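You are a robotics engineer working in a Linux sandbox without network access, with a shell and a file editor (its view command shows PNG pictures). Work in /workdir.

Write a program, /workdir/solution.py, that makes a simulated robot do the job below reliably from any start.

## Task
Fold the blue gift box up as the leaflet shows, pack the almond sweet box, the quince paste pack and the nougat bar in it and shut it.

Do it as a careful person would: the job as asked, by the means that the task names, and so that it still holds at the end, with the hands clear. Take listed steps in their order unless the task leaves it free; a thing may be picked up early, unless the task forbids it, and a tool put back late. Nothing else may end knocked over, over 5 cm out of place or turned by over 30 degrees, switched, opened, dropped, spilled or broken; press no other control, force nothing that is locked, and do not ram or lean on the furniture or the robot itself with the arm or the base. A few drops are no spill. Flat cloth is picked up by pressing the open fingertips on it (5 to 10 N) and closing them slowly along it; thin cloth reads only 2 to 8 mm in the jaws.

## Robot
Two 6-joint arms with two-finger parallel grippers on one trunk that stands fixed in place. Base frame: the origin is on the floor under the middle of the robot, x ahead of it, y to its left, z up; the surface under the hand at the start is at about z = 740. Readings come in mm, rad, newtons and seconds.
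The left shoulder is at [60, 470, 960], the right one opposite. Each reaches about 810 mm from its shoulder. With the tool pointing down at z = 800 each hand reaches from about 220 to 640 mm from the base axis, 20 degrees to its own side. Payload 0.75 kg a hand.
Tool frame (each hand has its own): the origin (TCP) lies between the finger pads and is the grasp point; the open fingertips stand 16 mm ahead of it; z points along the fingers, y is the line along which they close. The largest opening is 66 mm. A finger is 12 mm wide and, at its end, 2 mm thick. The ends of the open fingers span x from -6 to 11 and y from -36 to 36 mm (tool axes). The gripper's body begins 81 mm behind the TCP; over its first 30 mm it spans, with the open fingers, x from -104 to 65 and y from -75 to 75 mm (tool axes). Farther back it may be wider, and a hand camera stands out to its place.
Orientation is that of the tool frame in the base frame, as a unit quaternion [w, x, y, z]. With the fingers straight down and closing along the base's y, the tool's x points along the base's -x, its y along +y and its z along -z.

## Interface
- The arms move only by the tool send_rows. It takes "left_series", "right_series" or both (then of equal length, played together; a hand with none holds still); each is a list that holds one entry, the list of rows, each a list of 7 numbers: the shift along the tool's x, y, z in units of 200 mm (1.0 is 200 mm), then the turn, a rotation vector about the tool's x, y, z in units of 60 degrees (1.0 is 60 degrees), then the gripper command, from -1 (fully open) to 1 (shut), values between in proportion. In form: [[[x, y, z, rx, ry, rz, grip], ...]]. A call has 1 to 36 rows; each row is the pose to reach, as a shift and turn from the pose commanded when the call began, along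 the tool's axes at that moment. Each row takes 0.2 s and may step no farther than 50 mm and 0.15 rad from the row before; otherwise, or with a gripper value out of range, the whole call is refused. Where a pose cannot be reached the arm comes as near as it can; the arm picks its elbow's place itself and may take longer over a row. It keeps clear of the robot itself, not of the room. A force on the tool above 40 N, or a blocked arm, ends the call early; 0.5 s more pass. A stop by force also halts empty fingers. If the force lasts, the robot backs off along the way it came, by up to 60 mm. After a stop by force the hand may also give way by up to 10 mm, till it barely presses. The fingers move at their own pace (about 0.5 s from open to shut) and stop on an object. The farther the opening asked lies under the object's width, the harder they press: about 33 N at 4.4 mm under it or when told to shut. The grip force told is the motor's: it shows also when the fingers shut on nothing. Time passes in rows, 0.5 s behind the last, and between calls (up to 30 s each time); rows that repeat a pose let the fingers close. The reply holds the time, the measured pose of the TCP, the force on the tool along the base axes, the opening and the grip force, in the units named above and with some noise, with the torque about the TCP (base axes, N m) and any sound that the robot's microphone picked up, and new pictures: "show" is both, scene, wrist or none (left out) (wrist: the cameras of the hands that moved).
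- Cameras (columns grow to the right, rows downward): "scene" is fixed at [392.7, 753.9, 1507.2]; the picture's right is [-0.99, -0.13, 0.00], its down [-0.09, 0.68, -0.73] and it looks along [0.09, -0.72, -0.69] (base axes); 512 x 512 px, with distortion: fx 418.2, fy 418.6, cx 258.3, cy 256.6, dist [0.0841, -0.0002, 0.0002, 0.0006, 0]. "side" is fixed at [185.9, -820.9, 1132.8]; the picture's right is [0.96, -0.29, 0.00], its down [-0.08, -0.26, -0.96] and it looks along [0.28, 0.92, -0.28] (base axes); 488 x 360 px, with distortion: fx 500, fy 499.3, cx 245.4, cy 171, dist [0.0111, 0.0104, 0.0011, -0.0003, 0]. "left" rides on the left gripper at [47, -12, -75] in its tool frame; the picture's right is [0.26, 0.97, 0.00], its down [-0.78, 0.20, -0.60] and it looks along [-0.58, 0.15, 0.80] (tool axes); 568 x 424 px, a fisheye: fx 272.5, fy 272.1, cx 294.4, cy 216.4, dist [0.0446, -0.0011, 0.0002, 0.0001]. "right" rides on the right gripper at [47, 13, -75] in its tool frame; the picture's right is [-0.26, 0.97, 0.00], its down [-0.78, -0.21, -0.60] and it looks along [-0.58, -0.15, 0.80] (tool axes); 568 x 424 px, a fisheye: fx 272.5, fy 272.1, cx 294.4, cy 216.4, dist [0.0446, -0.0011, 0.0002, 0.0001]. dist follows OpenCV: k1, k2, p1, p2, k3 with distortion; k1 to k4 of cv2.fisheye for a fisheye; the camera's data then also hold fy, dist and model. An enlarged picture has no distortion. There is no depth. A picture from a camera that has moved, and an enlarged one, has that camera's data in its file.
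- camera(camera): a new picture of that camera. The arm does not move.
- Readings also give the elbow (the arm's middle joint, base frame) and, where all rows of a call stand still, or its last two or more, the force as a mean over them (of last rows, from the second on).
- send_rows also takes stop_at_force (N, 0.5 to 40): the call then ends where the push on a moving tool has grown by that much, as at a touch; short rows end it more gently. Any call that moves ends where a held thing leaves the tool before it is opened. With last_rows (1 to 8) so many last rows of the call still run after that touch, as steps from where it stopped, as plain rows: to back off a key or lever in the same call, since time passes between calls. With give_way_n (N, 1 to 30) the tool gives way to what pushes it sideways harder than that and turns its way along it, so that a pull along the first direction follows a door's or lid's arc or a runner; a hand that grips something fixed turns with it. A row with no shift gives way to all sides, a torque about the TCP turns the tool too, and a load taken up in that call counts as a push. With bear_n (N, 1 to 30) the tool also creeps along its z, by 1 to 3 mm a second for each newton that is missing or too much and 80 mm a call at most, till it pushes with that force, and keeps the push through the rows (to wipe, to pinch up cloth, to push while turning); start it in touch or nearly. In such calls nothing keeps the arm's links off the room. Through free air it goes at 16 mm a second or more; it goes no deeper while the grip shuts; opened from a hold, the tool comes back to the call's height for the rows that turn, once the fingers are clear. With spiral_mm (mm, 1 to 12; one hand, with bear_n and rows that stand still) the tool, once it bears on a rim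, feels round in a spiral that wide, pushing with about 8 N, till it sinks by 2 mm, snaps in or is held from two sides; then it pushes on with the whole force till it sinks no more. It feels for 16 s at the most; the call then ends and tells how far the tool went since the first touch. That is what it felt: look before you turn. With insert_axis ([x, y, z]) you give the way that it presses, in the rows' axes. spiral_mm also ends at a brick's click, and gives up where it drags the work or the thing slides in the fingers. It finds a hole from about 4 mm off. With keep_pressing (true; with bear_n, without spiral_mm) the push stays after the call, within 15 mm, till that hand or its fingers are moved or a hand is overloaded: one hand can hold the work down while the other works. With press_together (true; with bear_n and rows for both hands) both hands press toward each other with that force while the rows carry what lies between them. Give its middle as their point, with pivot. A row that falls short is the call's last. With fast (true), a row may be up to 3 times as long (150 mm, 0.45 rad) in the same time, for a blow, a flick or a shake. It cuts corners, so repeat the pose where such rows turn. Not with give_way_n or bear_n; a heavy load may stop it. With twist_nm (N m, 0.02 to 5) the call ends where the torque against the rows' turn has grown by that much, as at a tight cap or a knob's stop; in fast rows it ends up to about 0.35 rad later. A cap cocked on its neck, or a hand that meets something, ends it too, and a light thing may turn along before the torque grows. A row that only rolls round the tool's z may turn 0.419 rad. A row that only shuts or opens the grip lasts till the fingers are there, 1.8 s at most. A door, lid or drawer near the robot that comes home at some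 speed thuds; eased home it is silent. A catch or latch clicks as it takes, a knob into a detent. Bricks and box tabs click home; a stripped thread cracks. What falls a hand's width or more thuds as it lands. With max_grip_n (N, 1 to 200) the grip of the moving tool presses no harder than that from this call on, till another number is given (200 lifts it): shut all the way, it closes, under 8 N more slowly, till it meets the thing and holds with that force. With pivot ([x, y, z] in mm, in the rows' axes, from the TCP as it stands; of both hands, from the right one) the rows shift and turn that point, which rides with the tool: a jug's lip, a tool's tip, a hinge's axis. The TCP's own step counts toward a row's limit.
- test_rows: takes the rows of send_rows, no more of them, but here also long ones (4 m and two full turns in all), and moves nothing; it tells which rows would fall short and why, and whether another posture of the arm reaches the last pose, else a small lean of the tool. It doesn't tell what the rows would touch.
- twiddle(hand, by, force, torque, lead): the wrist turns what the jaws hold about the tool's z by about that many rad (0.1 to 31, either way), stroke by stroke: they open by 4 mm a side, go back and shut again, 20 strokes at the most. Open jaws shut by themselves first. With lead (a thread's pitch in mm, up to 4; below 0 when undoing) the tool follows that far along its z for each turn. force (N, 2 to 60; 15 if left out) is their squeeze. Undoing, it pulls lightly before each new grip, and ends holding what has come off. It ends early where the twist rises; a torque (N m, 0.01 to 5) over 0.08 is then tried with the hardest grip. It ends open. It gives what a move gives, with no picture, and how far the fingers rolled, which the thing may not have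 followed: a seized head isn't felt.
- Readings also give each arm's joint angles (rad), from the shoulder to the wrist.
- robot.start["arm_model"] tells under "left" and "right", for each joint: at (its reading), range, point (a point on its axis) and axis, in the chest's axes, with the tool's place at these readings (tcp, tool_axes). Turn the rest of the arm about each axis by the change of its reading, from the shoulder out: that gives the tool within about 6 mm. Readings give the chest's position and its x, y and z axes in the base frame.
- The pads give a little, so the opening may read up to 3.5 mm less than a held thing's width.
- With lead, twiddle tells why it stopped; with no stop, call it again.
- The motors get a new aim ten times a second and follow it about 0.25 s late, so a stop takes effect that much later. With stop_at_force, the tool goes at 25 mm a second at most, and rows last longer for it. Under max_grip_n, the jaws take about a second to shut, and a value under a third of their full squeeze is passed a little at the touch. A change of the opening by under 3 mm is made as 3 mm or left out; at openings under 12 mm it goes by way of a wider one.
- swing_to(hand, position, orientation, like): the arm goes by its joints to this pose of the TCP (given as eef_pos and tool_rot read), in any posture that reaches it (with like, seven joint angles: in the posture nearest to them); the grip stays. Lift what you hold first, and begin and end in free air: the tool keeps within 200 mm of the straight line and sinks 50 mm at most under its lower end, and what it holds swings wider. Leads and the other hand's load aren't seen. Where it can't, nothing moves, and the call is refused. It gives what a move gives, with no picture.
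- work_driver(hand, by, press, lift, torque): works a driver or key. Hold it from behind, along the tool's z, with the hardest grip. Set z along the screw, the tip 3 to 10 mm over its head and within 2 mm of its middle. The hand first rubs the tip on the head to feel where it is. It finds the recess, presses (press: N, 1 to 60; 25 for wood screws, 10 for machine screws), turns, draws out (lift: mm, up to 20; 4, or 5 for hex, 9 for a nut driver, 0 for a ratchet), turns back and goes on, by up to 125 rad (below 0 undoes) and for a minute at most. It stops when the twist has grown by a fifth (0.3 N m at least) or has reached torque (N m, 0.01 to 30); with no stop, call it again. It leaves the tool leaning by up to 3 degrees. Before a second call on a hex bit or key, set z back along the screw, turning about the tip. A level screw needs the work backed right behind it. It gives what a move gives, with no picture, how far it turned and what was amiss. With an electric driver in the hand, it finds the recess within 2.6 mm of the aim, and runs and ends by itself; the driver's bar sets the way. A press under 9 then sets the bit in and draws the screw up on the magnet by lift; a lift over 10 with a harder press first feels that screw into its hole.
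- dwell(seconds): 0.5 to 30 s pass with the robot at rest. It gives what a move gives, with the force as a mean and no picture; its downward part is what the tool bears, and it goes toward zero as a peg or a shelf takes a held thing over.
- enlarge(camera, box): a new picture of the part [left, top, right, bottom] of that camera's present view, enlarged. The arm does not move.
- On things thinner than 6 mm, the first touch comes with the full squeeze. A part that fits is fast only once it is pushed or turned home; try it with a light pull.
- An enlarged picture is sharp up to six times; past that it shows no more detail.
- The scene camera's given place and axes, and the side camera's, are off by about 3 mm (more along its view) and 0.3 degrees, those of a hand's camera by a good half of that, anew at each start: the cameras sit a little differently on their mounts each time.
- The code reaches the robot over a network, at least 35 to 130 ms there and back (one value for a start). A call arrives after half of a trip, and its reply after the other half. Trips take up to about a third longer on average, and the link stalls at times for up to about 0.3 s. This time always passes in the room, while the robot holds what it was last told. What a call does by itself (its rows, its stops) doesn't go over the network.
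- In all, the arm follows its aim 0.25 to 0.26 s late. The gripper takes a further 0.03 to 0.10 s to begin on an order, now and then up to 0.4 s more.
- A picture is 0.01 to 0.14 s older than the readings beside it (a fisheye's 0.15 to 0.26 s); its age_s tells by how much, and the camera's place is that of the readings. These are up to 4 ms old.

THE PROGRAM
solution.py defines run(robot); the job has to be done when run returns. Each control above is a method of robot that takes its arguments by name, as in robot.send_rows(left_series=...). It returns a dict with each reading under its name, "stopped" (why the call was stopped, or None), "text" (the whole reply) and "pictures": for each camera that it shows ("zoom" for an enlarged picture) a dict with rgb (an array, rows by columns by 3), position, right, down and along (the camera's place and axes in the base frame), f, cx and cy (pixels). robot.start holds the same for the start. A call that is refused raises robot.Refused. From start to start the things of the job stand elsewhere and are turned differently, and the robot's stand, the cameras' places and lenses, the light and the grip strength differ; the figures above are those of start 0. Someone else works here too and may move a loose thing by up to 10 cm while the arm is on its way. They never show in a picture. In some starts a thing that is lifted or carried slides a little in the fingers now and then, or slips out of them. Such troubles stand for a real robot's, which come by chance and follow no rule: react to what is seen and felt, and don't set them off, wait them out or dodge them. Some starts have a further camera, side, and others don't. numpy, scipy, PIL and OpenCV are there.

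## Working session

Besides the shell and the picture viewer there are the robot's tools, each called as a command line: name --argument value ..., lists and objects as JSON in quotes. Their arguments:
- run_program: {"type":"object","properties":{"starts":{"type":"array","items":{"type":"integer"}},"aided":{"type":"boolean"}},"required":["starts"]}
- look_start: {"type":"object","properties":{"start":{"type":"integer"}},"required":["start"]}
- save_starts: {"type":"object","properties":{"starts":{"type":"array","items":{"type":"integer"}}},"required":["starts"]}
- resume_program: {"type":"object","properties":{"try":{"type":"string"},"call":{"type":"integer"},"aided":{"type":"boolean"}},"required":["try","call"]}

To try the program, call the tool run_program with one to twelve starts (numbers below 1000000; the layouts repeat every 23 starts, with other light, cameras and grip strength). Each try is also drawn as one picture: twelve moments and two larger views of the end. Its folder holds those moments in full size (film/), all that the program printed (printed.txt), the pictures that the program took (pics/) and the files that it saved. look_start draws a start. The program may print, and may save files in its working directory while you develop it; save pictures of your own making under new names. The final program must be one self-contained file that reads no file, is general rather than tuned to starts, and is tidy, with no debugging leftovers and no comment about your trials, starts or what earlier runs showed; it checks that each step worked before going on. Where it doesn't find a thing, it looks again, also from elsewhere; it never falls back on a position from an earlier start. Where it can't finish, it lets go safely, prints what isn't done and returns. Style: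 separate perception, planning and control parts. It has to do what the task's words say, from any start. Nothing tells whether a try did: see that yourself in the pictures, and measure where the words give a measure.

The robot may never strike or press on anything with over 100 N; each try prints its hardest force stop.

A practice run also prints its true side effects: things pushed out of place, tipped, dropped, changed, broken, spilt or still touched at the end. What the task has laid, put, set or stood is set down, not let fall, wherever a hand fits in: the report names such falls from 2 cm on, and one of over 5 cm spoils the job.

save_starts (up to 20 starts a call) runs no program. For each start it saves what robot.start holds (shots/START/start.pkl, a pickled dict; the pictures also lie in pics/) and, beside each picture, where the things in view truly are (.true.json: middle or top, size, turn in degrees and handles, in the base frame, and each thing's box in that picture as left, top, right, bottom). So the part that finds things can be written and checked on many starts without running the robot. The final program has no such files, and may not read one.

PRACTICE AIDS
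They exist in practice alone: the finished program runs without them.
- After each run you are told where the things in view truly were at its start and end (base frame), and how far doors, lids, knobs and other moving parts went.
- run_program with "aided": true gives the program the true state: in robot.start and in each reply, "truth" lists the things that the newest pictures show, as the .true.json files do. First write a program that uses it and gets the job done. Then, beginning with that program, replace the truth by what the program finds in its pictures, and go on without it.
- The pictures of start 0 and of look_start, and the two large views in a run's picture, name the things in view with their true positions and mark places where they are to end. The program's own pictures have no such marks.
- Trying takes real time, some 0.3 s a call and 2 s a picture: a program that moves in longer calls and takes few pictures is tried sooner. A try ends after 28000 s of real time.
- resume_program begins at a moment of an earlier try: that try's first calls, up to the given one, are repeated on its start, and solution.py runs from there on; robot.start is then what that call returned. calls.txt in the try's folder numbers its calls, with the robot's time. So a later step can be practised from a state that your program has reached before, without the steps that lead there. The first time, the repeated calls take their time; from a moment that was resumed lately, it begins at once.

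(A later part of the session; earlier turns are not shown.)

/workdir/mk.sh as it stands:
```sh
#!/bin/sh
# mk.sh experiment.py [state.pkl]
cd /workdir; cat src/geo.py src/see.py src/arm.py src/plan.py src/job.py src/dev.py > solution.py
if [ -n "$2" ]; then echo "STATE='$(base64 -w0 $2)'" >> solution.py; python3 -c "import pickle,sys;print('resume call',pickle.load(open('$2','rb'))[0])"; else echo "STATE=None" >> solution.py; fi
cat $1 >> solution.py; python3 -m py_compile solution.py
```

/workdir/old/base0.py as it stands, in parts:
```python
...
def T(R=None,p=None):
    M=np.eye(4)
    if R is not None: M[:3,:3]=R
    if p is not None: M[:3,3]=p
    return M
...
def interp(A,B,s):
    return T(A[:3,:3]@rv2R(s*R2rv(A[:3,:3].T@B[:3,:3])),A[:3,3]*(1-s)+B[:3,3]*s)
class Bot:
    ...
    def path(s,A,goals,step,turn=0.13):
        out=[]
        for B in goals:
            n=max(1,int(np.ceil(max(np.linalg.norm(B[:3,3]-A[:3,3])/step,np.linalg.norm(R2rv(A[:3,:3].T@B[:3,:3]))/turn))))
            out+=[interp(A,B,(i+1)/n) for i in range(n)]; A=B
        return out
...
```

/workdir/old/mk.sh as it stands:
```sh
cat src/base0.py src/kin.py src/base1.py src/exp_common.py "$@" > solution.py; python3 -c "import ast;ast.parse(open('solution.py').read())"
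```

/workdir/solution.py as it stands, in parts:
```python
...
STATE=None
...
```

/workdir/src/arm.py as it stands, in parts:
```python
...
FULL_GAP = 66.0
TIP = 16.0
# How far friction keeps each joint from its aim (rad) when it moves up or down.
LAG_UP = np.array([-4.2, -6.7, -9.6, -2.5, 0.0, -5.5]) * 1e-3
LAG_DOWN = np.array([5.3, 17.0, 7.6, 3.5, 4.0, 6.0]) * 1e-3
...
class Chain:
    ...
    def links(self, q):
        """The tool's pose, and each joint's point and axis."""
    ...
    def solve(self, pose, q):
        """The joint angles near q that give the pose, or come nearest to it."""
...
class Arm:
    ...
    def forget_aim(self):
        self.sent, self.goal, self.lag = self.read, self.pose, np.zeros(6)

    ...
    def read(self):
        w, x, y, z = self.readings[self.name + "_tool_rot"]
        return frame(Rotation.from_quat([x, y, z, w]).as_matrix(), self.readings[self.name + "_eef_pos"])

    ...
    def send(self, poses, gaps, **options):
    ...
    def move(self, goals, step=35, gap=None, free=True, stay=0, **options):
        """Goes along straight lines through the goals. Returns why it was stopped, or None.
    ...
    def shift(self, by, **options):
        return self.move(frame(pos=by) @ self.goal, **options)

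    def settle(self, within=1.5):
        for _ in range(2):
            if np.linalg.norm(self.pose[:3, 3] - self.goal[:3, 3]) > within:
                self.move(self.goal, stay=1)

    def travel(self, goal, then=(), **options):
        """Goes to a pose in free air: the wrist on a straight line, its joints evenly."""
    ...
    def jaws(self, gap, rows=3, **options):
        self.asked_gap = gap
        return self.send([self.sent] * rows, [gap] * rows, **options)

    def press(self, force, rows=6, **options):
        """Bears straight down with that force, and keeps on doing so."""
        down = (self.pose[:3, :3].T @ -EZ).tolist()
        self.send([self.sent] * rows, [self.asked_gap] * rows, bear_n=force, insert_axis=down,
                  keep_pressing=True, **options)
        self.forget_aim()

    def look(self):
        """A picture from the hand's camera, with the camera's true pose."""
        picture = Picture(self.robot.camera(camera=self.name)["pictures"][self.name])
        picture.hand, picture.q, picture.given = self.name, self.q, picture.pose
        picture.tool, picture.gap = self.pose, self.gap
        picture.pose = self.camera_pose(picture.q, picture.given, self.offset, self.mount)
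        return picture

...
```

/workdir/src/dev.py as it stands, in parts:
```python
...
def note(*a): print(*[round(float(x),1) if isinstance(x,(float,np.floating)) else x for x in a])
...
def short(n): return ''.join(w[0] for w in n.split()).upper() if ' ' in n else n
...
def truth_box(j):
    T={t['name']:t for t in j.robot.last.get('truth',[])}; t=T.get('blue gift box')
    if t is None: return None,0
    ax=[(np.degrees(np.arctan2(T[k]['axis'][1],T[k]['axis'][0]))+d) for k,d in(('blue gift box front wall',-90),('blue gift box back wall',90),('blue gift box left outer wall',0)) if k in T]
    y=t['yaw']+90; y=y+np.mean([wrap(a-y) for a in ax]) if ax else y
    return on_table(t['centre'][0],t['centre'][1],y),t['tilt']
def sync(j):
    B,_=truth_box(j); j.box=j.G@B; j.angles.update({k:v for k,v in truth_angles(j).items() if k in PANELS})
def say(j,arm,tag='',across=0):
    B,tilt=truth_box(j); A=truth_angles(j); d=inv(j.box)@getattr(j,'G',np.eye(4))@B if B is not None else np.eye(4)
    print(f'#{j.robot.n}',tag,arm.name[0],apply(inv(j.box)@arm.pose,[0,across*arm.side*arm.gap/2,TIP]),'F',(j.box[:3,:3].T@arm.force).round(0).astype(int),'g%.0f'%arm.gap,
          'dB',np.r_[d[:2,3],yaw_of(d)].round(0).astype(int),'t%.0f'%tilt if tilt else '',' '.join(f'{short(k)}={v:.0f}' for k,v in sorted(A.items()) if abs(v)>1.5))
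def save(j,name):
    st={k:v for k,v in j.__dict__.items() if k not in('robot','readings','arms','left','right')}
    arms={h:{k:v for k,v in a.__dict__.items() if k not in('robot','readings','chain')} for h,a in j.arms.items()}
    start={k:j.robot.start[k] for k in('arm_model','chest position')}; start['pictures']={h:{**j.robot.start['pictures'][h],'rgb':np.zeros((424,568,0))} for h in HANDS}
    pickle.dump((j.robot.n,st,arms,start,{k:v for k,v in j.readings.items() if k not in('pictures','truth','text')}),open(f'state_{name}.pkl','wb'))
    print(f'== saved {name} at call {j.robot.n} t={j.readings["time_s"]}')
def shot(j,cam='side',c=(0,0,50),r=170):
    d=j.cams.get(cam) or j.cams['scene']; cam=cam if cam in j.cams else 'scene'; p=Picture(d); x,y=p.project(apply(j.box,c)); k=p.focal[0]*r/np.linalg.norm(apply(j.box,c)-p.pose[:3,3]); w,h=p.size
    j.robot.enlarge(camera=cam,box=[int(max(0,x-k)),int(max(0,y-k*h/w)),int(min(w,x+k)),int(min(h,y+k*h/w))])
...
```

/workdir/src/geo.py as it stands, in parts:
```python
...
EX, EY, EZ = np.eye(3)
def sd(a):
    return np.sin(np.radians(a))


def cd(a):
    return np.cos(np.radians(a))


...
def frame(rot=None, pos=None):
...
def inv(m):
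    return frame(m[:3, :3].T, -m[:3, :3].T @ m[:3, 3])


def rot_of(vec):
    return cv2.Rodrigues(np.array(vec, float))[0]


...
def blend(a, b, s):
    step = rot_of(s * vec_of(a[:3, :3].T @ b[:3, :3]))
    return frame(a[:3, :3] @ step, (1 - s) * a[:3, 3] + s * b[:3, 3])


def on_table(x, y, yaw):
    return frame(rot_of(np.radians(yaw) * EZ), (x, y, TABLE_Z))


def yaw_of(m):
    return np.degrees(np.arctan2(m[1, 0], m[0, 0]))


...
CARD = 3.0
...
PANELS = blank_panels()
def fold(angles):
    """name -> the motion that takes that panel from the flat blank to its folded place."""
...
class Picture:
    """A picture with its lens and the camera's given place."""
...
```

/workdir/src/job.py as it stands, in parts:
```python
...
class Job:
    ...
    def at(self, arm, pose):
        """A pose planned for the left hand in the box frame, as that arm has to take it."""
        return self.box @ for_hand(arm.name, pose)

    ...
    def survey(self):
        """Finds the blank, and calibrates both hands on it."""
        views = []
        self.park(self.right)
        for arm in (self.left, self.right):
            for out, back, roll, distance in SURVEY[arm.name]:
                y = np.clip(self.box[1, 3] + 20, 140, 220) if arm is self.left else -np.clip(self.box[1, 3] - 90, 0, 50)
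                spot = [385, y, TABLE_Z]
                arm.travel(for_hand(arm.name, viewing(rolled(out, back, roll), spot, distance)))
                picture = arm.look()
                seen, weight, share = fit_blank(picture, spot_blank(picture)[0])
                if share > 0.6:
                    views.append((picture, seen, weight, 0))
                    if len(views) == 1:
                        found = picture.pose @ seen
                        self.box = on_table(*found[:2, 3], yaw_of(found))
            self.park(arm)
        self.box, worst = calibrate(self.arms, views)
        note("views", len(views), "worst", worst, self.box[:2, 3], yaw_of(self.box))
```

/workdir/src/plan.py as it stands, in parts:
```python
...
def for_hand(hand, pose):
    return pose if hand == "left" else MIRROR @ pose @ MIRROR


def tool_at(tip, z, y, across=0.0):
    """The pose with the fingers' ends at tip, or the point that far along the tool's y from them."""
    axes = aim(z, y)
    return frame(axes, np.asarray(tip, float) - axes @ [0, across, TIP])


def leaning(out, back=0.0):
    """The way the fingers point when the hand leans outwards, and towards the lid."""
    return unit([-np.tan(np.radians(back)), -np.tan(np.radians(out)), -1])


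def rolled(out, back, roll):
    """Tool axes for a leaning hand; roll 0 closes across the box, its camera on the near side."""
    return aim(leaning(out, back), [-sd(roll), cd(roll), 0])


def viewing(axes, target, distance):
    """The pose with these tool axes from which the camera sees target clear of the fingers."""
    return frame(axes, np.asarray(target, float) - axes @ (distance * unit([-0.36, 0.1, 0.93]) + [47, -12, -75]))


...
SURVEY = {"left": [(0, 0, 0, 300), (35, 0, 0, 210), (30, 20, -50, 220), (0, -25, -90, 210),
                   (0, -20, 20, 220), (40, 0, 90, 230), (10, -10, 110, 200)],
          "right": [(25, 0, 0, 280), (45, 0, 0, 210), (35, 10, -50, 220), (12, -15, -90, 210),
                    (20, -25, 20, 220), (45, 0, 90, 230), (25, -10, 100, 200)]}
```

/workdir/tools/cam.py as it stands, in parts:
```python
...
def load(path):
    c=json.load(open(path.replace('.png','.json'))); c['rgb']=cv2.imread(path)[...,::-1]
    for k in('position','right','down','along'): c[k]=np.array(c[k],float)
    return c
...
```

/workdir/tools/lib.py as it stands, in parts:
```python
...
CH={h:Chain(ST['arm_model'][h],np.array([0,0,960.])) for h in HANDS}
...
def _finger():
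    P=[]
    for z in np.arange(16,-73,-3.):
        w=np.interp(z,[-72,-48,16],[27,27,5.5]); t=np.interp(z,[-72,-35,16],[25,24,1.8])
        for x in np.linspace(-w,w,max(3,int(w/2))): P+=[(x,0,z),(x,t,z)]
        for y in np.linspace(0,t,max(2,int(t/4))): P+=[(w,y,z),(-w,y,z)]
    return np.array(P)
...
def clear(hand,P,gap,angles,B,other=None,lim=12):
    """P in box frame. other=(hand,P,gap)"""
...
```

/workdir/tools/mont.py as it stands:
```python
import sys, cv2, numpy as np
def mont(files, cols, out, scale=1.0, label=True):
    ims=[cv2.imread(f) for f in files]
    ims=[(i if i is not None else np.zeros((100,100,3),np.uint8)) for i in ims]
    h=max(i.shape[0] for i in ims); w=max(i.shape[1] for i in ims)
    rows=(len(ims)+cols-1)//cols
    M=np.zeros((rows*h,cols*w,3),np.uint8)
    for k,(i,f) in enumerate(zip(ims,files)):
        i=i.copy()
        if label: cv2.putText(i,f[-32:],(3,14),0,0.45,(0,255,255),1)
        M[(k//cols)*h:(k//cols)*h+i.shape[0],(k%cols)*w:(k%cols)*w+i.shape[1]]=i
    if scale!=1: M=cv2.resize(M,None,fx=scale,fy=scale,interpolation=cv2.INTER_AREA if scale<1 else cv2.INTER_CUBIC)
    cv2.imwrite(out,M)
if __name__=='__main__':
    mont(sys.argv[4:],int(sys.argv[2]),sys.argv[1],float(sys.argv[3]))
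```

```bash
cd /workdir; python3 - <<'EOF'
p='/workdir/src/arm.py'; s=open(p).read()
s=s.replace('''        picture = Picture(self.robot.camera''','''        self.readings.update(self.robot.dwell(seconds=0.5))
        picture = Picture(self.robot.camera''')
open(p,'w').write(s)
p='/workdir/src/plan.py'; s=open(p).read()
s=s[:s.index('          "right": [')]+'''          "right": [(30, 0, 0, 260), (45, 0, 10, 210), (40, 10, -50, 230), (15, -20, -90, 210),
                    (30, -25, 20, 220), (45, 0, 90, 230), (30, -15, 95, 210)]}


def crease(name, angles, along):
    """A frame on a panel's crease: x the way the unfolded panel lies, z its parent's inner side."""
    parent, point, axis, _ = PANELS[name]
    return fold(angles)[parent] @ frame(np.column_stack([np.cross(EZ, axis), -axis, EZ]), point + along * np.abs(axis))


def lifting(radius, angle, lean, gap=FULL_GAP, flip=1, sideways=0.0):
    """In a crease frame: the outer finger's end under the panel, which stands at that angle."""
    tip = radius * np.array([cd(angle), 0, sd(angle)]) + CARD / 2 * np.array([sd(angle), 0, -cd(angle)])
    z = -np.array([sd(lean), np.tan(np.radians(sideways)), cd(lean)])
    pose = tool_at(tip, z, flip * np.array([cd(lean), 0, -sd(lean)]), flip * gap / 2)
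    return pose @ frame(pos=[-TIP_MIDDLE, 0, 0])
'''
open(p,'w').write(s)
p='/workdir/src/arm.py'; s=open(p).read()
s=s.replace("TIP = 16.0\n","TIP = 16.0\nTIP_MIDDLE = 2.6\n")
open(p,'w').write(s)
p='/workdir/src/job.py'; s=open(p).read()
s=s.replace("-np.clip(self.box[1, 3] - 90, 0, 50)","-np.clip(self.box[1, 3] - 80, 20, 110)").replace("spot = [385,","spot = [380,")
s=s.replace('''"worst", worst,''','''np.array(worst),''')
open(p,'w').write(s)
p='/workdir/tools/lib.py'; s=open(p).read()
s=s.replace("for x in np.linspace(-w,w,max(3,int(w/2))): P+=[(x,0,z),(x,t,z)]","c=np.interp(z,[-48,16],[0,2.6])\n        for x in np.linspace(-w,w,max(3,int(w/2))): P+=[(x+c,0,z),(x+c,t,z)]").replace("P+=[(w,y,z),(-w,y,z)]","P+=[(w+c,y,z),(c-w,y,z)]").replace("[27,27,5.5]","[27,27,6]")
open(p,'w').write(s)
EOF
cat > /tmp/d2.py <<'EOF'
import sys; sys.path.insert(0,'/workdir/tools')
from lib import *
for y in (20,110):
    for out,back,roll,d in SURVEY['right']:
        print(y,out,back,roll,clear('right',for_hand('right',viewing(rolled(out,back,roll),[380,-y,740],d))-frame(pos=[0,0,740])+np.eye(4),66,{},on_table(0,0,0)))
for c in((350,200),(377,130)):
  B=on_table(*c,0)
  hold=('right',for_hand('right',tool_at([-35,45,3],leaning(38,-18),[1,0,0])),0)
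  for flip in(1,-1):
    print(c,flip)
    print('pry',clear('left',crease('left wing',{},186)@lifting(55,0,45,66,flip),66,{},B,hold))
    for th,al,w in((0,0,45),(40,40,45),(90,50,55),(143,50,60)):
        A={'back':th,'lid':al-th,'left wing':w}
        print(th,clear('left',crease('left wing',A,186)@lifting(25,w,90-w,3,flip),3,A,B,hold))
  print('hold',clear('right',hold[1],0,A,B))
EOF
python3 /tmp/d2.py
```

```text
20 30 0 0 q[ 49  21 100  31  40  29] r433 
20 45 0 10 q[ 43  29 108  75  32  -6] r403 
20 40 10 -50 q[ 37  30 103  58  44 -63] r422 
20 15 -20 -90 q[ 62  28  98 -19  33 -12] r441 
20 30 -25 20 q[ 65  24 109 -37  13 114] r397 
20 45 0 90 q[ 40  29 100  64  37  81] r433 
20 30 -15 95 q[ 54  28  97  15  24 140] r446 
110 30 0 0 q[56 33 79 23 45 43] r503 
110 45 0 10 q[51 38 90 63 30 14] r469 
110 40 10 -50 q[ 46  39  86  52  43 -48] r482 
110 15 -20 -90 q[ 67  42  72 -17  46 -11] r521 
110 30 -25 20 q[ 69  36  87 -27  24 107] r479 
110 45 0 90 q[48 39 82 54 36 99] r495 
110 30 -15 95 q[ 60  41  73   5  34 154] r520 
(350, 200) 1
pry q[  1  47  86  54  61 -33] r481 f+/table -1
0 q[  3  48  86  55  59 -33] r482 f+/LW -0 f-/LW -0
40 q[   4   24  123  101   43 -101] r339 f+/LW -0 f-/LW -0
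90 q[  13    8  143  133   35 -130] r247 f+/LW 0 f-/LW -0
143 q[  22    7  154  159   38 -149] r194 f+/LW -0 f-/LW 0
(350, 200) -1
pry q[  1  46  88  55  60 146] r475 f-/table -1
0 q[  3  47  88  56  59 146] r476 f+/LW -0 f-/LW -0
40 q[  4  24 124 102  44  78] r335 f+/LW -0 f-/LW -0
90 q[ 13   9 144 135  36  48] r243 f+/LW -0 f-/LW 0
143 q[ 22   8 155 161  40  30] r191 f+/LW 0 f-/LW -0
hold q[ 68  57  66  -1  17 -16] r538 f+/table -3 f-/table -2 rail/RW 12
(377, 130) 1
pry q[  9  52  75  55  59 -24] r514 f+/table -1
0 q[ 10  53  74  55  58 -23] r516 f+/LW -0 f-/LW -0
40 q[ 14  28 114 105  37 -96] r377 f+/LW -0 f-/LW -0
90 q[  25   14  133  147   28 -134] r295 f+/LW 0 f-/LW -0
143 UNREACH q[  34   13  142  176   31 -155] r251 f+/LW -0 f-/LW 0
(377, 130) -1
pry q[  9  51  77  55  58 155] r508 f-/table -1
0 q[ 10  52  76  56  57 156] r511 f+/LW -0 f-/LW -0
40 q[ 14  28 115 107  37  82] r373 f+/LW -0 f-/LW -0
90 q[ 25  15 134 149  29  44] r292 f+/LW -0 f-/LW 0
143 UNREACH q[ 35  14 143 177  33  24] r248 f+/LW 0 f-/LW -0
hold q[ 62  49  84  28   8 -50] r487 f+/table -3 f-/table -2 rail/RW 12
```

```bash
cd /workdir; cat > x/e2.py <<'EOF'
def experiment(j):
    if STATE is None:
        j.survey(); B,_=truth_box(j); j.G=j.box@inv(B); note('truth',B[:2,3],yaw_of(B))
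        for a in j.arms.values(): print(a.name,np.degrees(a.offset),a.mount[:3,3])
        save(j,'survey')
    L,R=j.left,j.right
    P=j.at(R,tool_at([-30,40,3],leaning(30,-8),[1,0,0]))
    R.travel(frame(pos=[0,0,60])@P,then=[frame(pos=[0,0,5])@P],gap=0); say(j,R,'above')
    R.press(12); say(j,R,'press'); sync(j)
    C=j.box@crease('left wing',{},186)
    def O(r,a,lean=45,dz=0): return frame(pos=[0,0,dz])@C@lifting(r,a,lean)
    L.travel(O(60,0,dz=50),then=[O(60,0,dz=8)]); L.settle(); say(j,L,'above',1)
    L.move(O(59,0,dz=0),step=4,free=False); say(j,L,'down',1)
    L.move(O(48,0,dz=0),step=3,free=False); say(j,L,'in',1)
    save(j,'in')
    for r,a in((47,5),(46,12),(43,25),(36,40)):
        L.move(O(r,a),step=3,free=False); say(j,L,f'{a}',1)
    shot(j,c=(120,50,30))
    L.move([C@lifting(r,45,45,g) for r,g in((30,66),(25,50),(25,34),(25,18),(25,3))],gap=[66,50,34,18,0],stay=3,free=False); say(j,L,'grip')
    save(j,'grip')
    for th,al,w in((15,15,52),(35,35,60),(60,35,65),(80,35,70),(100,35,70),(120,35,70),(140,35,70)):
        A={'back':th,'lid':al-th,'left wing':w}
        if L.move(j.box@crease('left wing',A,186)@lifting(25,w,90-w,3),step=8,free=False): break
        say(j,L,f'{th}/{al-th}')
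    shot(j,c=(50,50,50)); save(j,'over')
    for th,al,w in((115,35,70),(90,35,70)):
        A={'back':th,'lid':al-th,'left wing':w}
        L.move(j.box@crease('left wing',A,186)@lifting(25,w,90-w,3),step=8,free=False); say(j,L,f'{th}/{al-th}')
    L.jaws(66); L.move(L.goal@frame(pos=[0,0,-60])); say(j,L,'free'); shot(j,c=(50,50,50))
EOF
sh mk.sh x/e2.py
```

```text
(no output)
```

run_program --starts '[0]' --aided true

```text
start 0: the program ran to its end; ended at 119 s after 72 calls; force stops 0; side effects: sweet box is still touched; picture: runs/017_start0/film.png
truly, at the start (base frame, mm): blue gift box middle [377.0, 130.0, 741.0], turned -90.0 degrees; almond sweet box middle [588.0, -241.0, 761.0], turned -126.0 degrees; blue gift box inside top [381.0, 130.0, 743.0], turned -90.0 degrees; quince paste pack middle [520.0, -186.0, 761.0], turned -135.0 degrees; nougat bar middle [457.0, -137.0, 762.0], turned -125.0 degrees; blue gift box front wall middle [289.0, 129.0, 741.0], turned to 0.0 degrees (shut 90.0, open 0.0); blue gift box left front ear middle [289.0, 239.0, 741.0], turned to -0.0 degrees (shut 90.0, open 0.0); blue gift box left outer wall middle [376.0, 250.0, 741.0], turned to -0.0 degrees (shut 90.0, open 0.0); blue gift box right front ear middle [291.0, 19.0, 741.0], turned to -0.0 degrees (shut 90.0, open 0.0); blue gift box back wall middle [465.0, 131.0, 741.0], turned to -0.0 degrees (shut 90.0, open 0.0); blue gift box right outer wall middle [378.0, 10.0, 741.0], turned to -0.0 degrees (shut 90.0, open 0.0); blue gift box left wall top middle [375.0, 285.0, 741.0], turned to 0.0 degrees (shut 90.0, open 0.0); blue gift box left back ear middle [462.0, 241.0, 741.0], turned to 0.0 degrees (shut 90.0, open 0.0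); blue gift box right wall top middle [378.0, -25.0, 741.0], turned to 0.0 degrees (shut 90.0, open 0.0); blue gift box right back ear middle [464.0, 21.0, 741.0], turned to 0.0 degrees (shut 90.0, open 0.0); blue gift box left inner wall middle [375.0, 319.0, 741.0], turned to 0.0 degrees (shut 90.0, open 0.0)
truly, at the end (base frame, mm): blue gift box middle [384.0, 140.0, 741.0], turned -91.0 degrees; almond sweet box middle [588.0, -241.0, 761.0], turned -126.0 degrees; blue gift box inside top [388.0, 140.0, 743.0], turned -91.0 degrees; quince paste pack middle [520.0, -186.0, 761.0], turned -135.0 degrees; nougat bar middle [457.0, -137.0, 762.0], turned -125.0 degrees; blue gift box front wall middle [296.0, 141.0, 742.0], turned to 0.1 degrees (shut 90.0, open 0.0); blue gift box right outer wall middle [382.0, 20.0, 741.0], turned to 0.0 degrees (shut 90.0, open 0.0); blue gift box right front ear middle [296.0, 31.0, 742.0], turned to 0.0 degrees (shut 90.0, open 0.0); blue gift box right wall top middle [382.0, -15.0, 742.0], turned to -0.0 degrees (shut 90.0, open 0.0); blue gift box back wall middle [472.0, 138.0, 742.0], turned to 0.0 degrees (shut 90.0, open 0.0); blue gift box right back ear middle [469.0, 29.0, 742.0], turned to 0.0 degrees (shut 90.0, open 0.0); blue gift box right inner wall middle [381.0, -49.0, 742.0], turned to -0.0 degrees (shut 90.0, open 0.0); blue gift box left front ear middle [299.0, 251.0, 742.0], turned to -0.0 degrees (shut 90.0, open 0.0); blue gift box left outer wall middle [386.0, 260.0, 742.0], turned to 0.1 degrees (shut 90.0, open 0.0); blue gift box left back ear middle [473.0, 248.0, 742.0], turned to 0.0 degrees (shut 90.0, open 0.0); blue gift box left wall top middle [387.0, 295.0, 742.0], turned to -0.0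 degrees (shut 90.0, open 0.0)
truly, parts that move: blue gift box front wall turns from 90 (shut) to 0 (open) degrees: 0 at the start, 0 to 0.1 on the way, 0.1 at the end; blue gift box left front ear turns from 90 (shut) to 0 (open) degrees: -0 at the start, -0 to -0 on the way, -0 at the end; blue gift box left outer wall turns from 90 (shut) to 0 (open) degrees: -0 at the start, -0 to 0.1 on the way, 0.1 at the end; blue gift box right front ear turns from 90 (shut) to 0 (open) degrees: -0 at the start, -0 to -0 on the way, 0 at the end; blue gift box back wall turns from 90 (shut) to 0 (open) degrees: -0 at the start, -0 to -0 on the way, 0 at the end; blue gift box right outer wall turns from 90 (shut) to 0 (open) degrees: -0 at the start, -0 to -0 on the way, 0 at the end; blue gift box left wall top turns from 90 (shut) to 0 (open) degrees: 0 at the start, 0 to 0 on the way, -0 at the end; blue gift box left back ear turns from 90 (shut) to 0 (open) degrees: 0 at the start, 0 to 0 on the way, 0 at the end
views 14 [4.  2.5 0.8 3.2 1.5 2.5 1.2 1.9 1.4 3.2 4.  1.6 4.4 2.9] [374.7 131.9] 0.4
truth [377. 130.] 0.6
left [-0.7 -0.2  0.2  0.6  1.1 -2.2] [-0.1  2.1 -1.7]
right [-1.  -0.5  0.4  2.3  0.8  3.1] [-0.2 -1.  -1.9]
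== saved survey at call 47 t=78.8
#48 above r [-29.1 -41.5   9.2] F [-5 -8  5] g0 dB [0 1 0]  
#49 press r [-24.6 -34.6   8.8] F [-5 -9 12] g0 dB [ 5  8 -1]  
#51 above l [188.5 136.6   6.9] F [ 8  0 -4] g66 dB [0 0 0]  
#52 down l [187.8 137.2   1.7] F [-8  2  6] g66 dB [0 1 0]  
#53 in l [192.4 132.6   2.1] F [-7  3  3] g66 dB [ 1  1 -1]  
== saved in at call 53 t=94.9
#54 5 l [191.1 129.9   5.3] F [ 8 -2 -4] g66 dB [ 2  1 -1]  
#55 12 l [189.1 123.8   9.1] F [ 6 -1 -4] g66 dB [ 2  1 -1]  
#56 25 l [188.  118.2  20.4] F [ 0  0 -4] g66 dB [ 2  1 -1]  
#57 40 l [189.6 107.3  24.7] F [-2  0 -3] g66 dB [ 2  1 -1]  
#59 grip l [188.8  96.8  19.1] F [ 1 -1  2] g0 dB [ 2  1 -1]  
== saved grip at call 59 t=102.3
#60 15/0 l [178.6  93.8  56.2] F [ 7 -1 -2] g0 dB [ 2  1 -1]  
#61 35/0 l [152.2  91.6  95. ] F [ 6 -2 -3] g0 dB [ 2  1 -1]  
#62 60/-25 l [130.8  90.5 113.4] F [ 5 -2 -4] g0 dB [ 2  1 -1]  
#63 80/-45 l [109.8  88.5 121.4] F [ 6 -2 -3] g0 dB [ 2  2 -1]  
#64 100/-65 l [ 87.6  88.7 121.9] F [ 5 -2 -3] g0 dB [ 2  2 -1]  
#65 120/-85 l [ 67.4  88.9 114.7] F [ 4 -4 -2] g0 dB [ 2  2 -1]  
#66 140/-105 l [44.6 90.  96.9] F [1 1 2] g0 dB [ 2  2 -1]  
== saved over at call 67 t=112.3
#68 115/-80 l [ 72.1  89.1 117.2] F [-2 -1  0] g0 dB [ 2  2 -1]  
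#69 90/-55 l [ 99.2  87.7 124.8] F [-5  1  2] g0 dB [ 2  2 -1]  
#71 free l [ 66.7 108.4 168.3] F [ 5 -2 -1] g66 dB [ 2  2 -1]
```

```bash
cd /workdir; ls runs/017_start0/pics | grep -v json | tail -4; python3 tools/mont.py view/a.png 3 1.2 $(ls runs/017_start0/pics/*zoom*.png); sed -n 48,58p runs/017_start0/calls.txt | cut -c1-220
```

```text
056_right.png
074_zoom.png
085_zoom.png
091_zoom.png
48 86.0 s send_rows
49 87.8 s send_rows
50 91.3 s send_rows
51 92.3 s send_rows
52 93.5 s send_rows
53 94.9 s send_rows
54 95.9 s send_rows
55 96.9 s send_rows
56 98.4 s send_rows
57 100.0 s send_rows
58 100.1 s enlarge
```

View /workdir/view/a.png

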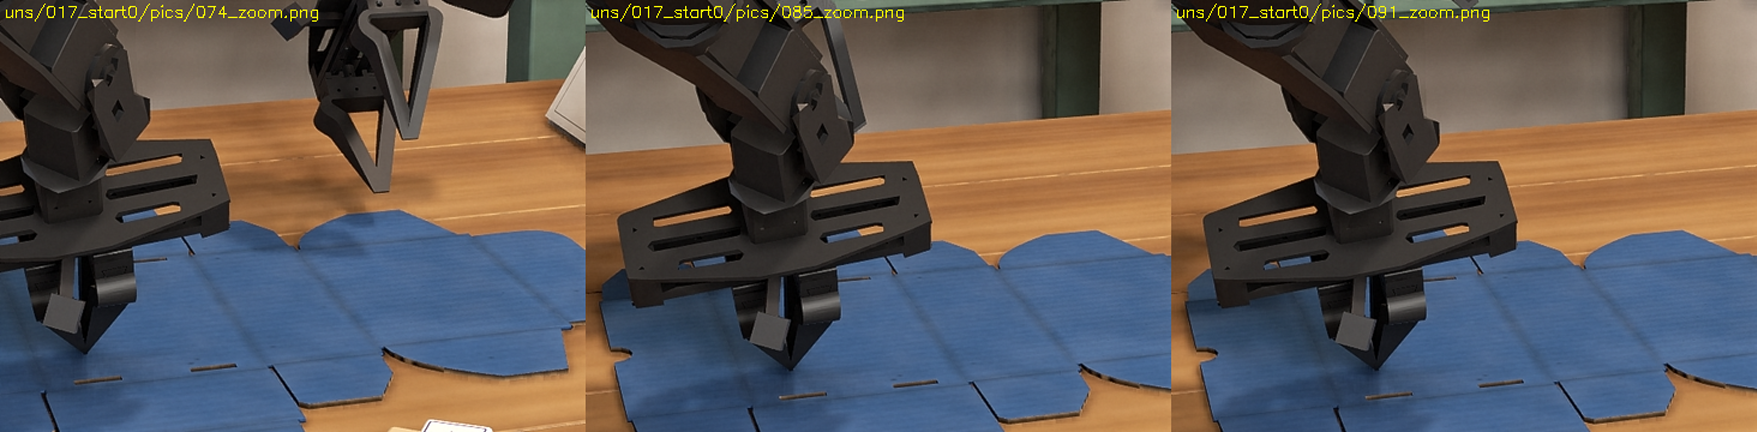

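```bash
cd /workdir; cat > x/e3.py <<'EOF'
def experiment(j):
    L,R=j.left,j.right
    say(j,R,'air'); R.press(5,rows=3); say(j,R,'air down?')
    ax=(R.pose[:3,:3].T@EY).tolist()
    R.send([R.sent]*3,[66]*3,bear_n=5,insert_axis=ax); R.forget_aim(); say(j,R,'air +y?'); print(j.readings['text'][:300])
    P=j.at(R,tool_at([-30,40,7],leaning(30,-8),[1,0,0]))
    R.travel(frame(pos=[0,0,60])@P,then=[frame(pos=[0,0,4])@P],gap=0); say(j,R,'above')
    R.press(20,rows=10); say(j,R,'press'); sync(j)
    C=j.box@crease('left wing',{},186)
    def O(r,a,lean=45,dz=0): return frame(pos=[0,0,dz])@C@lifting(r,a,lean)
    L.travel(O(60,0,dz=50),then=[O(60,0,dz=8)]); L.settle(); say(j,L,'above',1)
    L.move(O(59,0,dz=0),step=4,free=False); say(j,L,'down',1)
    save(j,'down')
    L.move(O(48,0,dz=0),step=3,free=False); say(j,L,'in',1)
    L.move(O(40,0,dz=0),step=3,free=False); say(j,L,'in',1)
    for r,a in((38,4),(37,8),(36,16),(35,28),(32,40)):
        L.move(O(r,a),step=1.5,free=False); say(j,L,f'{a}',1)
    print([short(t['name'].replace('blue gift box ','')) for t in j.robot.last['truth']])
    shot(j,'scene',c=(120,50,30)); save(j,'pried')
EOF
sh mk.sh x/e3.py runs/017_start0/state_survey.pkl
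```

```text
resume call 47
```

resume_program --try "017_start0" --call 47 --aided true

```text
start 0: the program ran to its end; ended at 103 s after 14 calls; force stops 0; side effects: sweet box is still touched; picture: runs/018_start0/film.png
truly, at the start (base frame, mm): blue gift box middle [377.0, 130.0, 741.0], turned -90.0 degrees; almond sweet box middle [588.0, -241.0, 761.0], turned -126.0 degrees; blue gift box inside top [381.0, 130.0, 743.0], turned -90.0 degrees; quince paste pack middle [520.0, -186.0, 761.0], turned -135.0 degrees; nougat bar middle [457.0, -137.0, 762.0], turned -125.0 degrees; blue gift box front wall middle [289.0, 129.0, 741.0], turned to 0.0 degrees (shut 90.0, open 0.0); blue gift box left front ear middle [289.0, 239.0, 741.0], turned to -0.0 degrees (shut 90.0, open 0.0); blue gift box left outer wall middle [376.0, 250.0, 741.0], turned to -0.0 degrees (shut 90.0, open 0.0); blue gift box right front ear middle [291.0, 19.0, 741.0], turned to -0.0 degrees (shut 90.0, open 0.0); blue gift box back wall middle [465.0, 131.0, 741.0], turned to -0.0 degrees (shut 90.0, open 0.0); blue gift box right outer wall middle [378.0, 10.0, 741.0], turned to -0.0 degrees (shut 90.0, open 0.0); blue gift box left wall top middle [375.0, 285.0, 741.0], turned to 0.0 degrees (shut 90.0, open 0.0); blue gift box left back ear middle [462.0, 241.0, 741.0], turned to 0.0 degrees (shut 90.0, open 0.0); blue gift box right wall top middle [378.0, -25.0, 741.0], turned to 0.0 degrees (shut 90.0, open 0.0); blue gift box right back ear middle [464.0, 21.0, 741.0], turned to 0.0 degrees (shut 90.0, open 0.0); blue gift box left inner wall middle [375.0, 319.0, 741.0], turned to 0.0 degrees (shut 90.0, open 0.0)
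truly, at the end (base frame, mm): blue gift box middle [391.0, 144.0, 741.0], turned -94.0 degrees; almond sweet box middle [588.0, -241.0, 761.0], turned -126.0 degrees; blue gift box inside top [395.0, 144.0, 743.0], turned -94.0 degrees; quince paste pack middle [520.0, -186.0, 761.0], turned -135.0 degrees; nougat bar middle [457.0, -137.0, 762.0], turned -125.0 degrees; blue gift box left lid wing middle [572.0, 233.0, 742.0], turned to -0.0 degrees (shut 90.0, open 0.0); blue gift box front wall middle [303.0, 150.0, 742.0], turned to 0.2 degrees (shut 90.0, open 0.0); blue gift box right front ear middle [297.0, 40.0, 742.0], turned to 0.0 degrees (shut 90.0, open 0.0); blue gift box right outer wall middle [383.0, 24.0, 742.0], turned to 0.0 degrees (shut 90.0, open 0.0); blue gift box left back ear middle [484.0, 248.0, 742.0], turned to 0.3 degrees (shut 90.0, open 0.0); blue gift box right wall top middle [381.0, -10.0, 742.0], turned to 0.0 degrees (shut 90.0, open 0.0); blue gift box lid middle [565.0, 133.0, 742.0], turned to -0.0 degrees (shut 90.0, open 0.0); blue gift box back wall middle [479.0, 139.0, 742.0], turned to 0.0 degrees (shut 90.0, open 0.0); blue gift box right back ear middle [470.0, 29.0, 742.0], turned to 0.0 degrees (shut 90.0, open 0.0); blue gift box tuck flap middle [647.0, 128.0, 742.0], turned to 0.0 degrees (shut 90.0, open 0.0); blue gift box right inner wall middle [378.0, -44.0, 742.0], turned to -0.0 degrees (shut 90.0, open 0.0)
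truly, parts that move: blue gift box front wall turns from 90 (shut) to 0 (open) degrees: 0 at the start, 0 to 0.2 on the way, 0.2 at the end; blue gift box left front ear turns from 90 (shut) to 0 (open) degrees: -0 at the start, -0 to -0 on the way, 0 at the end; blue gift box left outer wall turns from 90 (shut) to 0 (open) degrees: -0 at the start, -0 to 0.3 on the way, 0.3 at the end; blue gift box right front ear turns from 90 (shut) to 0 (open) degrees: -0 at the start, -0 to -0 on the way, 0 at the end; blue gift box back wall turns from 90 (shut) to 0 (open) degrees: -0 at the start, -0 to -0 on the way, 0 at the end; blue gift box right outer wall turns from 90 (shut) to 0 (open) degrees: -0 at the start, -0 to -0 on the way, 0 at the end; blue gift box left wall top turns from 90 (shut) to 0 (open) degrees: 0 at the start, 0 to 0 on the way, -0 at the end; blue gift box left back ear turns from 90 (shut) to 0 (open) degrees: 0 at the start, 0 to 0.3 on the way, 0.3 at the end
#47 air r [ -85.8 -527.3  280.5] F [2 2 0] g66 dB [0 0 0]  
#48 air down? r [ -84.9 -527.8  277.5] F [4 1 2] g66 dB [0 0 0]  
#49 air +y? r [ -85.7 -522.2  276.2] F [ 2 -1  1] g66 dB [0 0 0]  
time_s: 81.2
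left_eef_pos: [299.1, 400.4, 1037.3]
left_tool_rot: [-0.007, 0.0, 1.0, -0.005]
left_wrist_force: [0.4, -1.3, -0.3]
left_mean force: [0.64, -0.19, -0.17]
left_moment: [-0.02, -0.04, 0.07]
left_finger_gap: 66.0
left_grasp_force: 0.0
left_joint angles: [0.272, -0.353, 0.0, 2.007, 0.014, 1.
#50 above r [-32.2 -41.1   9. ] F [-5 -7  6] g0 dB [ 1  4 -1]  
#51 press r [-25.8 -30.3   8.7] F [ -6 -11  20] g0 dB [ 8 15 -1]  
#52 above l [189.6 137.    8.7] F [-7  0  2] g66 dB [0 0 0]  
#53 down l [188.6 136.8   1.8] F [-8  3  6] g66 dB [0 0 0]  
== saved down at call 53 t=93.2
#54 in l [191.1 135.9   1.9] F [-7  5  8] g66 dB [0 0 0]  
#55 in l [192.9 125.2   2. ] F [-7  4  4] g66 dB [ 4 -1 -2]  
#56 4 l [190.3 122.4   2. ] F [2 2 0] g66 dB [ 5 -1 -3]  
#57 8 l [190.8 119.9   4.9] F [ 2  1 -2] g66 dB [ 5 -1 -3]  
#58 16 l [189.4 112.1  11.1] F [ 2  0 -4] g66 dB [ 6 -1 -3]  
#59 28 l [188.  108.9  16.5] F [ 2  0 -4] g66 dB [ 6 -1 -3]  
#60 40 l [189.9 103.6  22.4] F [-1  0 -3] g66 dB [ 6 -1 -3]  
['BGB', 'ASB', 'inside', 'QPP', 'NB', 'LLW', 'FW', 'RFE', 'ROW', 'LBE', 'RWT', 'lid', 'BW', 'RBE', 'TF', 'RIW']
== saved pried at call 61 t=102.7
```

```bash
cd /workdir; cat > x/e4.py <<'EOF'
def experiment(j):
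    L,R=j.left,j.right; log=[]; rng=np.random.default_rng(0)
    def rec(a,k,other=None):
        rows=[[0,0,0,0,0,0,1.]]*3
        j.readings.update(j.robot.send_rows(**{a.name+'_series':[rows]}))
        log.append((a.name,k,a.sent.copy(),a.read,a.q,np.array(j.readings[a.name+'_mean force']),np.array(j.readings[a.name+'_moment'])))
    for k,(a,tip,z) in enumerate(((L,[0,270,8],leaning(35,10)),(R,[-110,190,8],leaning(20,0)))):
        P=j.at(a,tool_at(tip,z,[1,0,0])); a.travel(frame(pos=[0,0,60])@P,then=[P],gap=0); S=a.sent.copy()
        for d in ([0,0,10,0,0,0],[0,0,-4,4,0,0],[0,0,-14,0,0,0],[5,0,-14,0,0,5],[0,6,-14,0,0,-5],[-5,-6,-14,3,0,0],[0,0,-20,0,3,0],[0,0,8,-3,-3,0]):
            Q=frame(rot_of(np.array(d[3:])/100)@S[:3,:3],S[:3,3]+d[:3]); a.send([blend(a.sent,Q,.5),Q],[0,0]); rec(a,k)
        if a is L: a.shift([0,0,60])
    R.send([frame(pos=[0,0,-16])@S]*2,[0,0]); rec(R,2); say(j,R,'plain')
    z=[[[0,0,0,0,0,0,1.]]*4]
    for both in (1,1,0,0):
        j.readings.update(j.robot.send_rows(left_series=[[[0,0,-.01*i,0,0,0,1.] for i in range(4)]],**({'right_series':z} if both else {}))); say(j,R,f'both={both}')
    pickle.dump(log,open('log.pkl','wb'))
EOF
sh mk.sh x/e4.py runs/017_start0/state_survey.pkl
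```

```text
resume call 47
```

resume_program --try "017_start0" --call 47 --aided true

```text
start 0: the program ran to its end; ended at 133 s after 41 calls; force stops 0; side effects: none; picture: runs/019_start0/film.png
truly, at the start (base frame, mm): blue gift box middle [377.0, 130.0, 741.0], turned -90.0 degrees; almond sweet box middle [588.0, -241.0, 761.0], turned -126.0 degrees; blue gift box inside top [381.0, 130.0, 743.0], turned -90.0 degrees; quince paste pack middle [520.0, -186.0, 761.0], turned -135.0 degrees; nougat bar middle [457.0, -137.0, 762.0], turned -125.0 degrees; blue gift box front wall middle [289.0, 129.0, 741.0], turned to 0.0 degrees (shut 90.0, open 0.0); blue gift box left front ear middle [289.0, 239.0, 741.0], turned to -0.0 degrees (shut 90.0, open 0.0); blue gift box left outer wall middle [376.0, 250.0, 741.0], turned to -0.0 degrees (shut 90.0, open 0.0); blue gift box right front ear middle [291.0, 19.0, 741.0], turned to -0.0 degrees (shut 90.0, open 0.0); blue gift box back wall middle [465.0, 131.0, 741.0], turned to -0.0 degrees (shut 90.0, open 0.0); blue gift box right outer wall middle [378.0, 10.0, 741.0], turned to -0.0 degrees (shut 90.0, open 0.0); blue gift box left wall top middle [375.0, 285.0, 741.0], turned to 0.0 degrees (shut 90.0, open 0.0); blue gift box left back ear middle [462.0, 241.0, 741.0], turned to 0.0 degrees (shut 90.0, open 0.0); blue gift box right wall top middle [378.0, -25.0, 741.0], turned to 0.0 degrees (shut 90.0, open 0.0); blue gift box right back ear middle [464.0, 21.0, 741.0], turned to 0.0 degrees (shut 90.0, open 0.0); blue gift box left inner wall middle [375.0, 319.0, 741.0], turned to 0.0 degrees (shut 90.0, open 0.0)
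truly, at the end (base frame, mm): blue gift box middle [377.0, 130.0, 741.0], turned -90.0 degrees; almond sweet box middle [588.0, -241.0, 761.0], turned -126.0 degrees; blue gift box inside top [381.0, 130.0, 743.0], turned -90.0 degrees; quince paste pack middle [520.0, -186.0, 761.0], turned -135.0 degrees; nougat bar middle [457.0, -137.0, 762.0], turned -125.0 degrees; blue gift box right front ear middle [291.0, 19.0, 741.0], turned to -0.0 degrees (shut 90.0, open 0.0); blue gift box right inner wall middle [378.0, -59.0, 741.0], turned to 0.0 degrees (shut 90.0, open 0.0); blue gift box right wall top middle [378.0, -25.0, 741.0], turned to 0.0 degrees (shut 90.0, open 0.0); blue gift box right outer wall middle [378.0, 10.0, 741.0], turned to -0.0 degrees (shut 90.0, open 0.0); blue gift box left inner wall middle [375.0, 319.0, 741.0], turned to 0.0 degrees (shut 90.0, open 0.0); blue gift box left wall top middle [375.0, 285.0, 741.0], turned to 0.0 degrees (shut 90.0, open 0.0); blue gift box left outer wall middle [376.0, 250.0, 741.0], turned to -0.0 degrees (shut 90.0, open 0.0); blue gift box front wall middle [289.0, 129.0, 741.0], turned to 0.0 degrees (shut 90.0, open 0.0); blue gift box right back ear middle [464.0, 21.0, 741.0], turned to 0.0 degrees (shut 90.0, open 0.0); blue gift box left back ear middle [462.0, 241.0, 741.0], turned to 0.0 degrees (shut 90.0, open 0.0); blue gift box left front ear middle [289.0, 239.0, 741.0], turned to -0.0 degrees (shut 90.0, open 0.0)
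truly, parts that move: blue gift box front wall turns from 90 (shut) to 0 (open) degrees: 0 at the start, 0 to 0 on the way, 0 at the end; blue gift box left front ear turns from 90 (shut) to 0 (open) degrees: -0 at the start, -0 to -0 on the way, -0 at the end; blue gift box left outer wall turns from 90 (shut) to 0 (open) degrees: -0 at the start, -0 to -0 on the way, -0 at the end; blue gift box right front ear turns from 90 (shut) to 0 (open) degrees: -0 at the start, -0 to -0 on the way, -0 at the end; blue gift box back wall turns from 90 (shut) to 0 (open) degrees: -0 at the start, -0 to -0 on the way, -0 at the end; blue gift box right outer wall turns from 90 (shut) to 0 (open) degrees: -0 at the start, -0 to -0 on the way, -0 at the end; blue gift box left wall top turns from 90 (shut) to 0 (open) degrees: 0 at the start, 0 to 0 on the way, 0 at the end; blue gift box left back ear turns from 90 (shut) to 0 (open) degrees: 0 at the start, 0 to 0 on the way, 0 at the end
#84 plain r [-110.8 -189.6    3.9] F [ -5 -11  29] g0 dB [0 0 0]  
#85 both=1 r [-110.8 -189.7    3.9] F [ -6 -12  28] g0 dB [0 0 0]  
#86 both=1 r [-110.8 -189.7    3.9] F [ -7 -12  29] g0 dB [0 0 0]  
#87 both=0 r [-110.8 -189.6    3.9] F [ -7 -13  28] g0 dB [0 0 0]  
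#88 both=0 r [-110.8 -189.6    3.9] F [ -6 -13  28] g0 dB [0 0 0]
```

```bash
cd /workdir; cat > /tmp/d4.py <<'EOF'
import sys; sys.path.insert(0,'/workdir/tools')
from lib import *
np.set_printoptions(precision=2)
log=pickle.load(open('/workdir/runs/019_start0/log.pkl','rb'))
for k in(0,1):
    D=[];T=[]
    for h,kk,S,M,q,F,Mo in log:
        if kk!=k: continue
        c=CH[h]; q=c.solve(M,q); qc=c.solve(S,q); P,pts,ax=c.links(q); J=np.vstack([np.cross(ax,P[:3,3]-pts).T/1000,ax.T])
        D.append(qc-q); T.append(-J.T@np.r_[F,Mo]); print(h,1000*D[-1],T[-1],F)
    D=np.array(D);T=np.array(T)
    for i in range(6):
        a,b=np.polyfit(D[:,i],T[:,i],1); print(i,'K %.1f off %.2f res %.3f'%(a,b,np.std(T[:,i]-a*D[:,i]-b)))
EOF
python3 /tmp/d4.py
```

```text
left [ -4.5  -15.71  -0.23  -6.55  -6.49  10.85] [-0.12 -1.15 -0.3   0.17  0.47  0.03] [ 0.13 -0.42 -4.12]
left [  5.29   6.33   0.46  -7.24 -10.53  12.24] [-0.25  0.13 -0.94  0.15 -0.66  0.03] [-2.73 -0.18  2.22]
left [  8.87  30.09  -4.12   4.12 -28.15  -7.99] [ 0.96  6.1  -1.28  0.21 -3.22 -0.15] [-9.72  4.44 25.8 ]
left [ 12.36  24.44  -1.35  21.13 -50.87  -0.46] [ 1.44  5.76 -2.27  1.   -3.64  0.01] [-12.24   7.4   26.72]
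left [ -3.1   21.42   3.95  -6.93 -40.6   -4.55] [-0.64  5.18 -1.49 -0.39 -3.41 -0.09] [-8.73 -0.85 22.32]
left [ 26.43  25.35   9.08   3.08 -35.53   4.67] [ 2.05  6.44  1.16  0.15 -1.96  0.04] [-3.53  7.61 23.06]
left [ 13.53  42.12  -2.3    3.74 -48.26  -7.34] [ 1.11  8.14 -1.99  0.19 -4.67 -0.22] [-13.47   5.35  34.77]
left [ -5.2  -14.03  11.31   2.57  -6.83  -7.84] [ 0.56 -0.43  1.35 -0.17  1.07 -0.03] [ 4.1   0.91 -4.06]
0 K 70.9 off 0.16 res 0.466
1 K 167.8 off 1.25 res 0.901
2 K 207.4 off -1.16 res 0.684
3 K 34.2 off 0.11 res 0.224
4 K 106.2 off 1.01 res 0.709
5 K 8.9 off -0.05 res 0.060
right [  5.37 -15.72   8.85   1.79  -5.49   2.76] [ 0.35 -1.11  0.35  0.1   0.47  0.04] [ 2.04  2.16 -3.86]
right [ -4.45   7.58  10.18  15.66  -1.43 -17.58] [-0.02  1.5   1.38 -0.15  0.37 -0.03] [0.76 1.72 2.56]
right [  0.7   33.24   1.15  -7.6  -11.28   5.46] [-0.25  7.08 -0.9  -0.11 -1.73 -0.11] [ -7.16 -12.72  22.47]
right [-11.76  35.57  -1.15  18.2  -15.68 -30.52] [-0.77  7.4  -1.28 -0.18 -2.15 -0.14] [ -8.96 -13.64  23.94]
right [ 10.77  35.62   3.35   3.38 -40.2    3.44] [ 0.6   9.6  -1.51  0.23 -2.65  0.05] [ -7.66 -18.97  31.3 ]
right [ -1.23  23.28  21.73  18.16  -3.6  -29.52] [ 0.05  6.88  3.33 -0.24  0.37  0.01] [-0.17 -0.89 15.98]
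right [  1.37  49.76  -3.85   8.14 -15.75 -11.02] [ 0.05  9.92 -1.8  -0.03 -2.7  -0.15] [-10.05 -19.78  32.21]
right [  3.79 -18.65  14.34  18.03  -0.27 -17.69] [ 0.45 -0.58  1.41  0.05  0.94  0.04] [ 3.34  4.25 -3.84]
0 K 58.7 off 0.02 res 0.164
1 K 171.6 off 1.85 res 0.992
2 K 204.4 off -1.27 res 0.424
3 K -6.7 off 0.02 res 0.137
4 K 96.8 off 0.25 res 0.861
5 K 1.1 off -0.02 res 0.077
```

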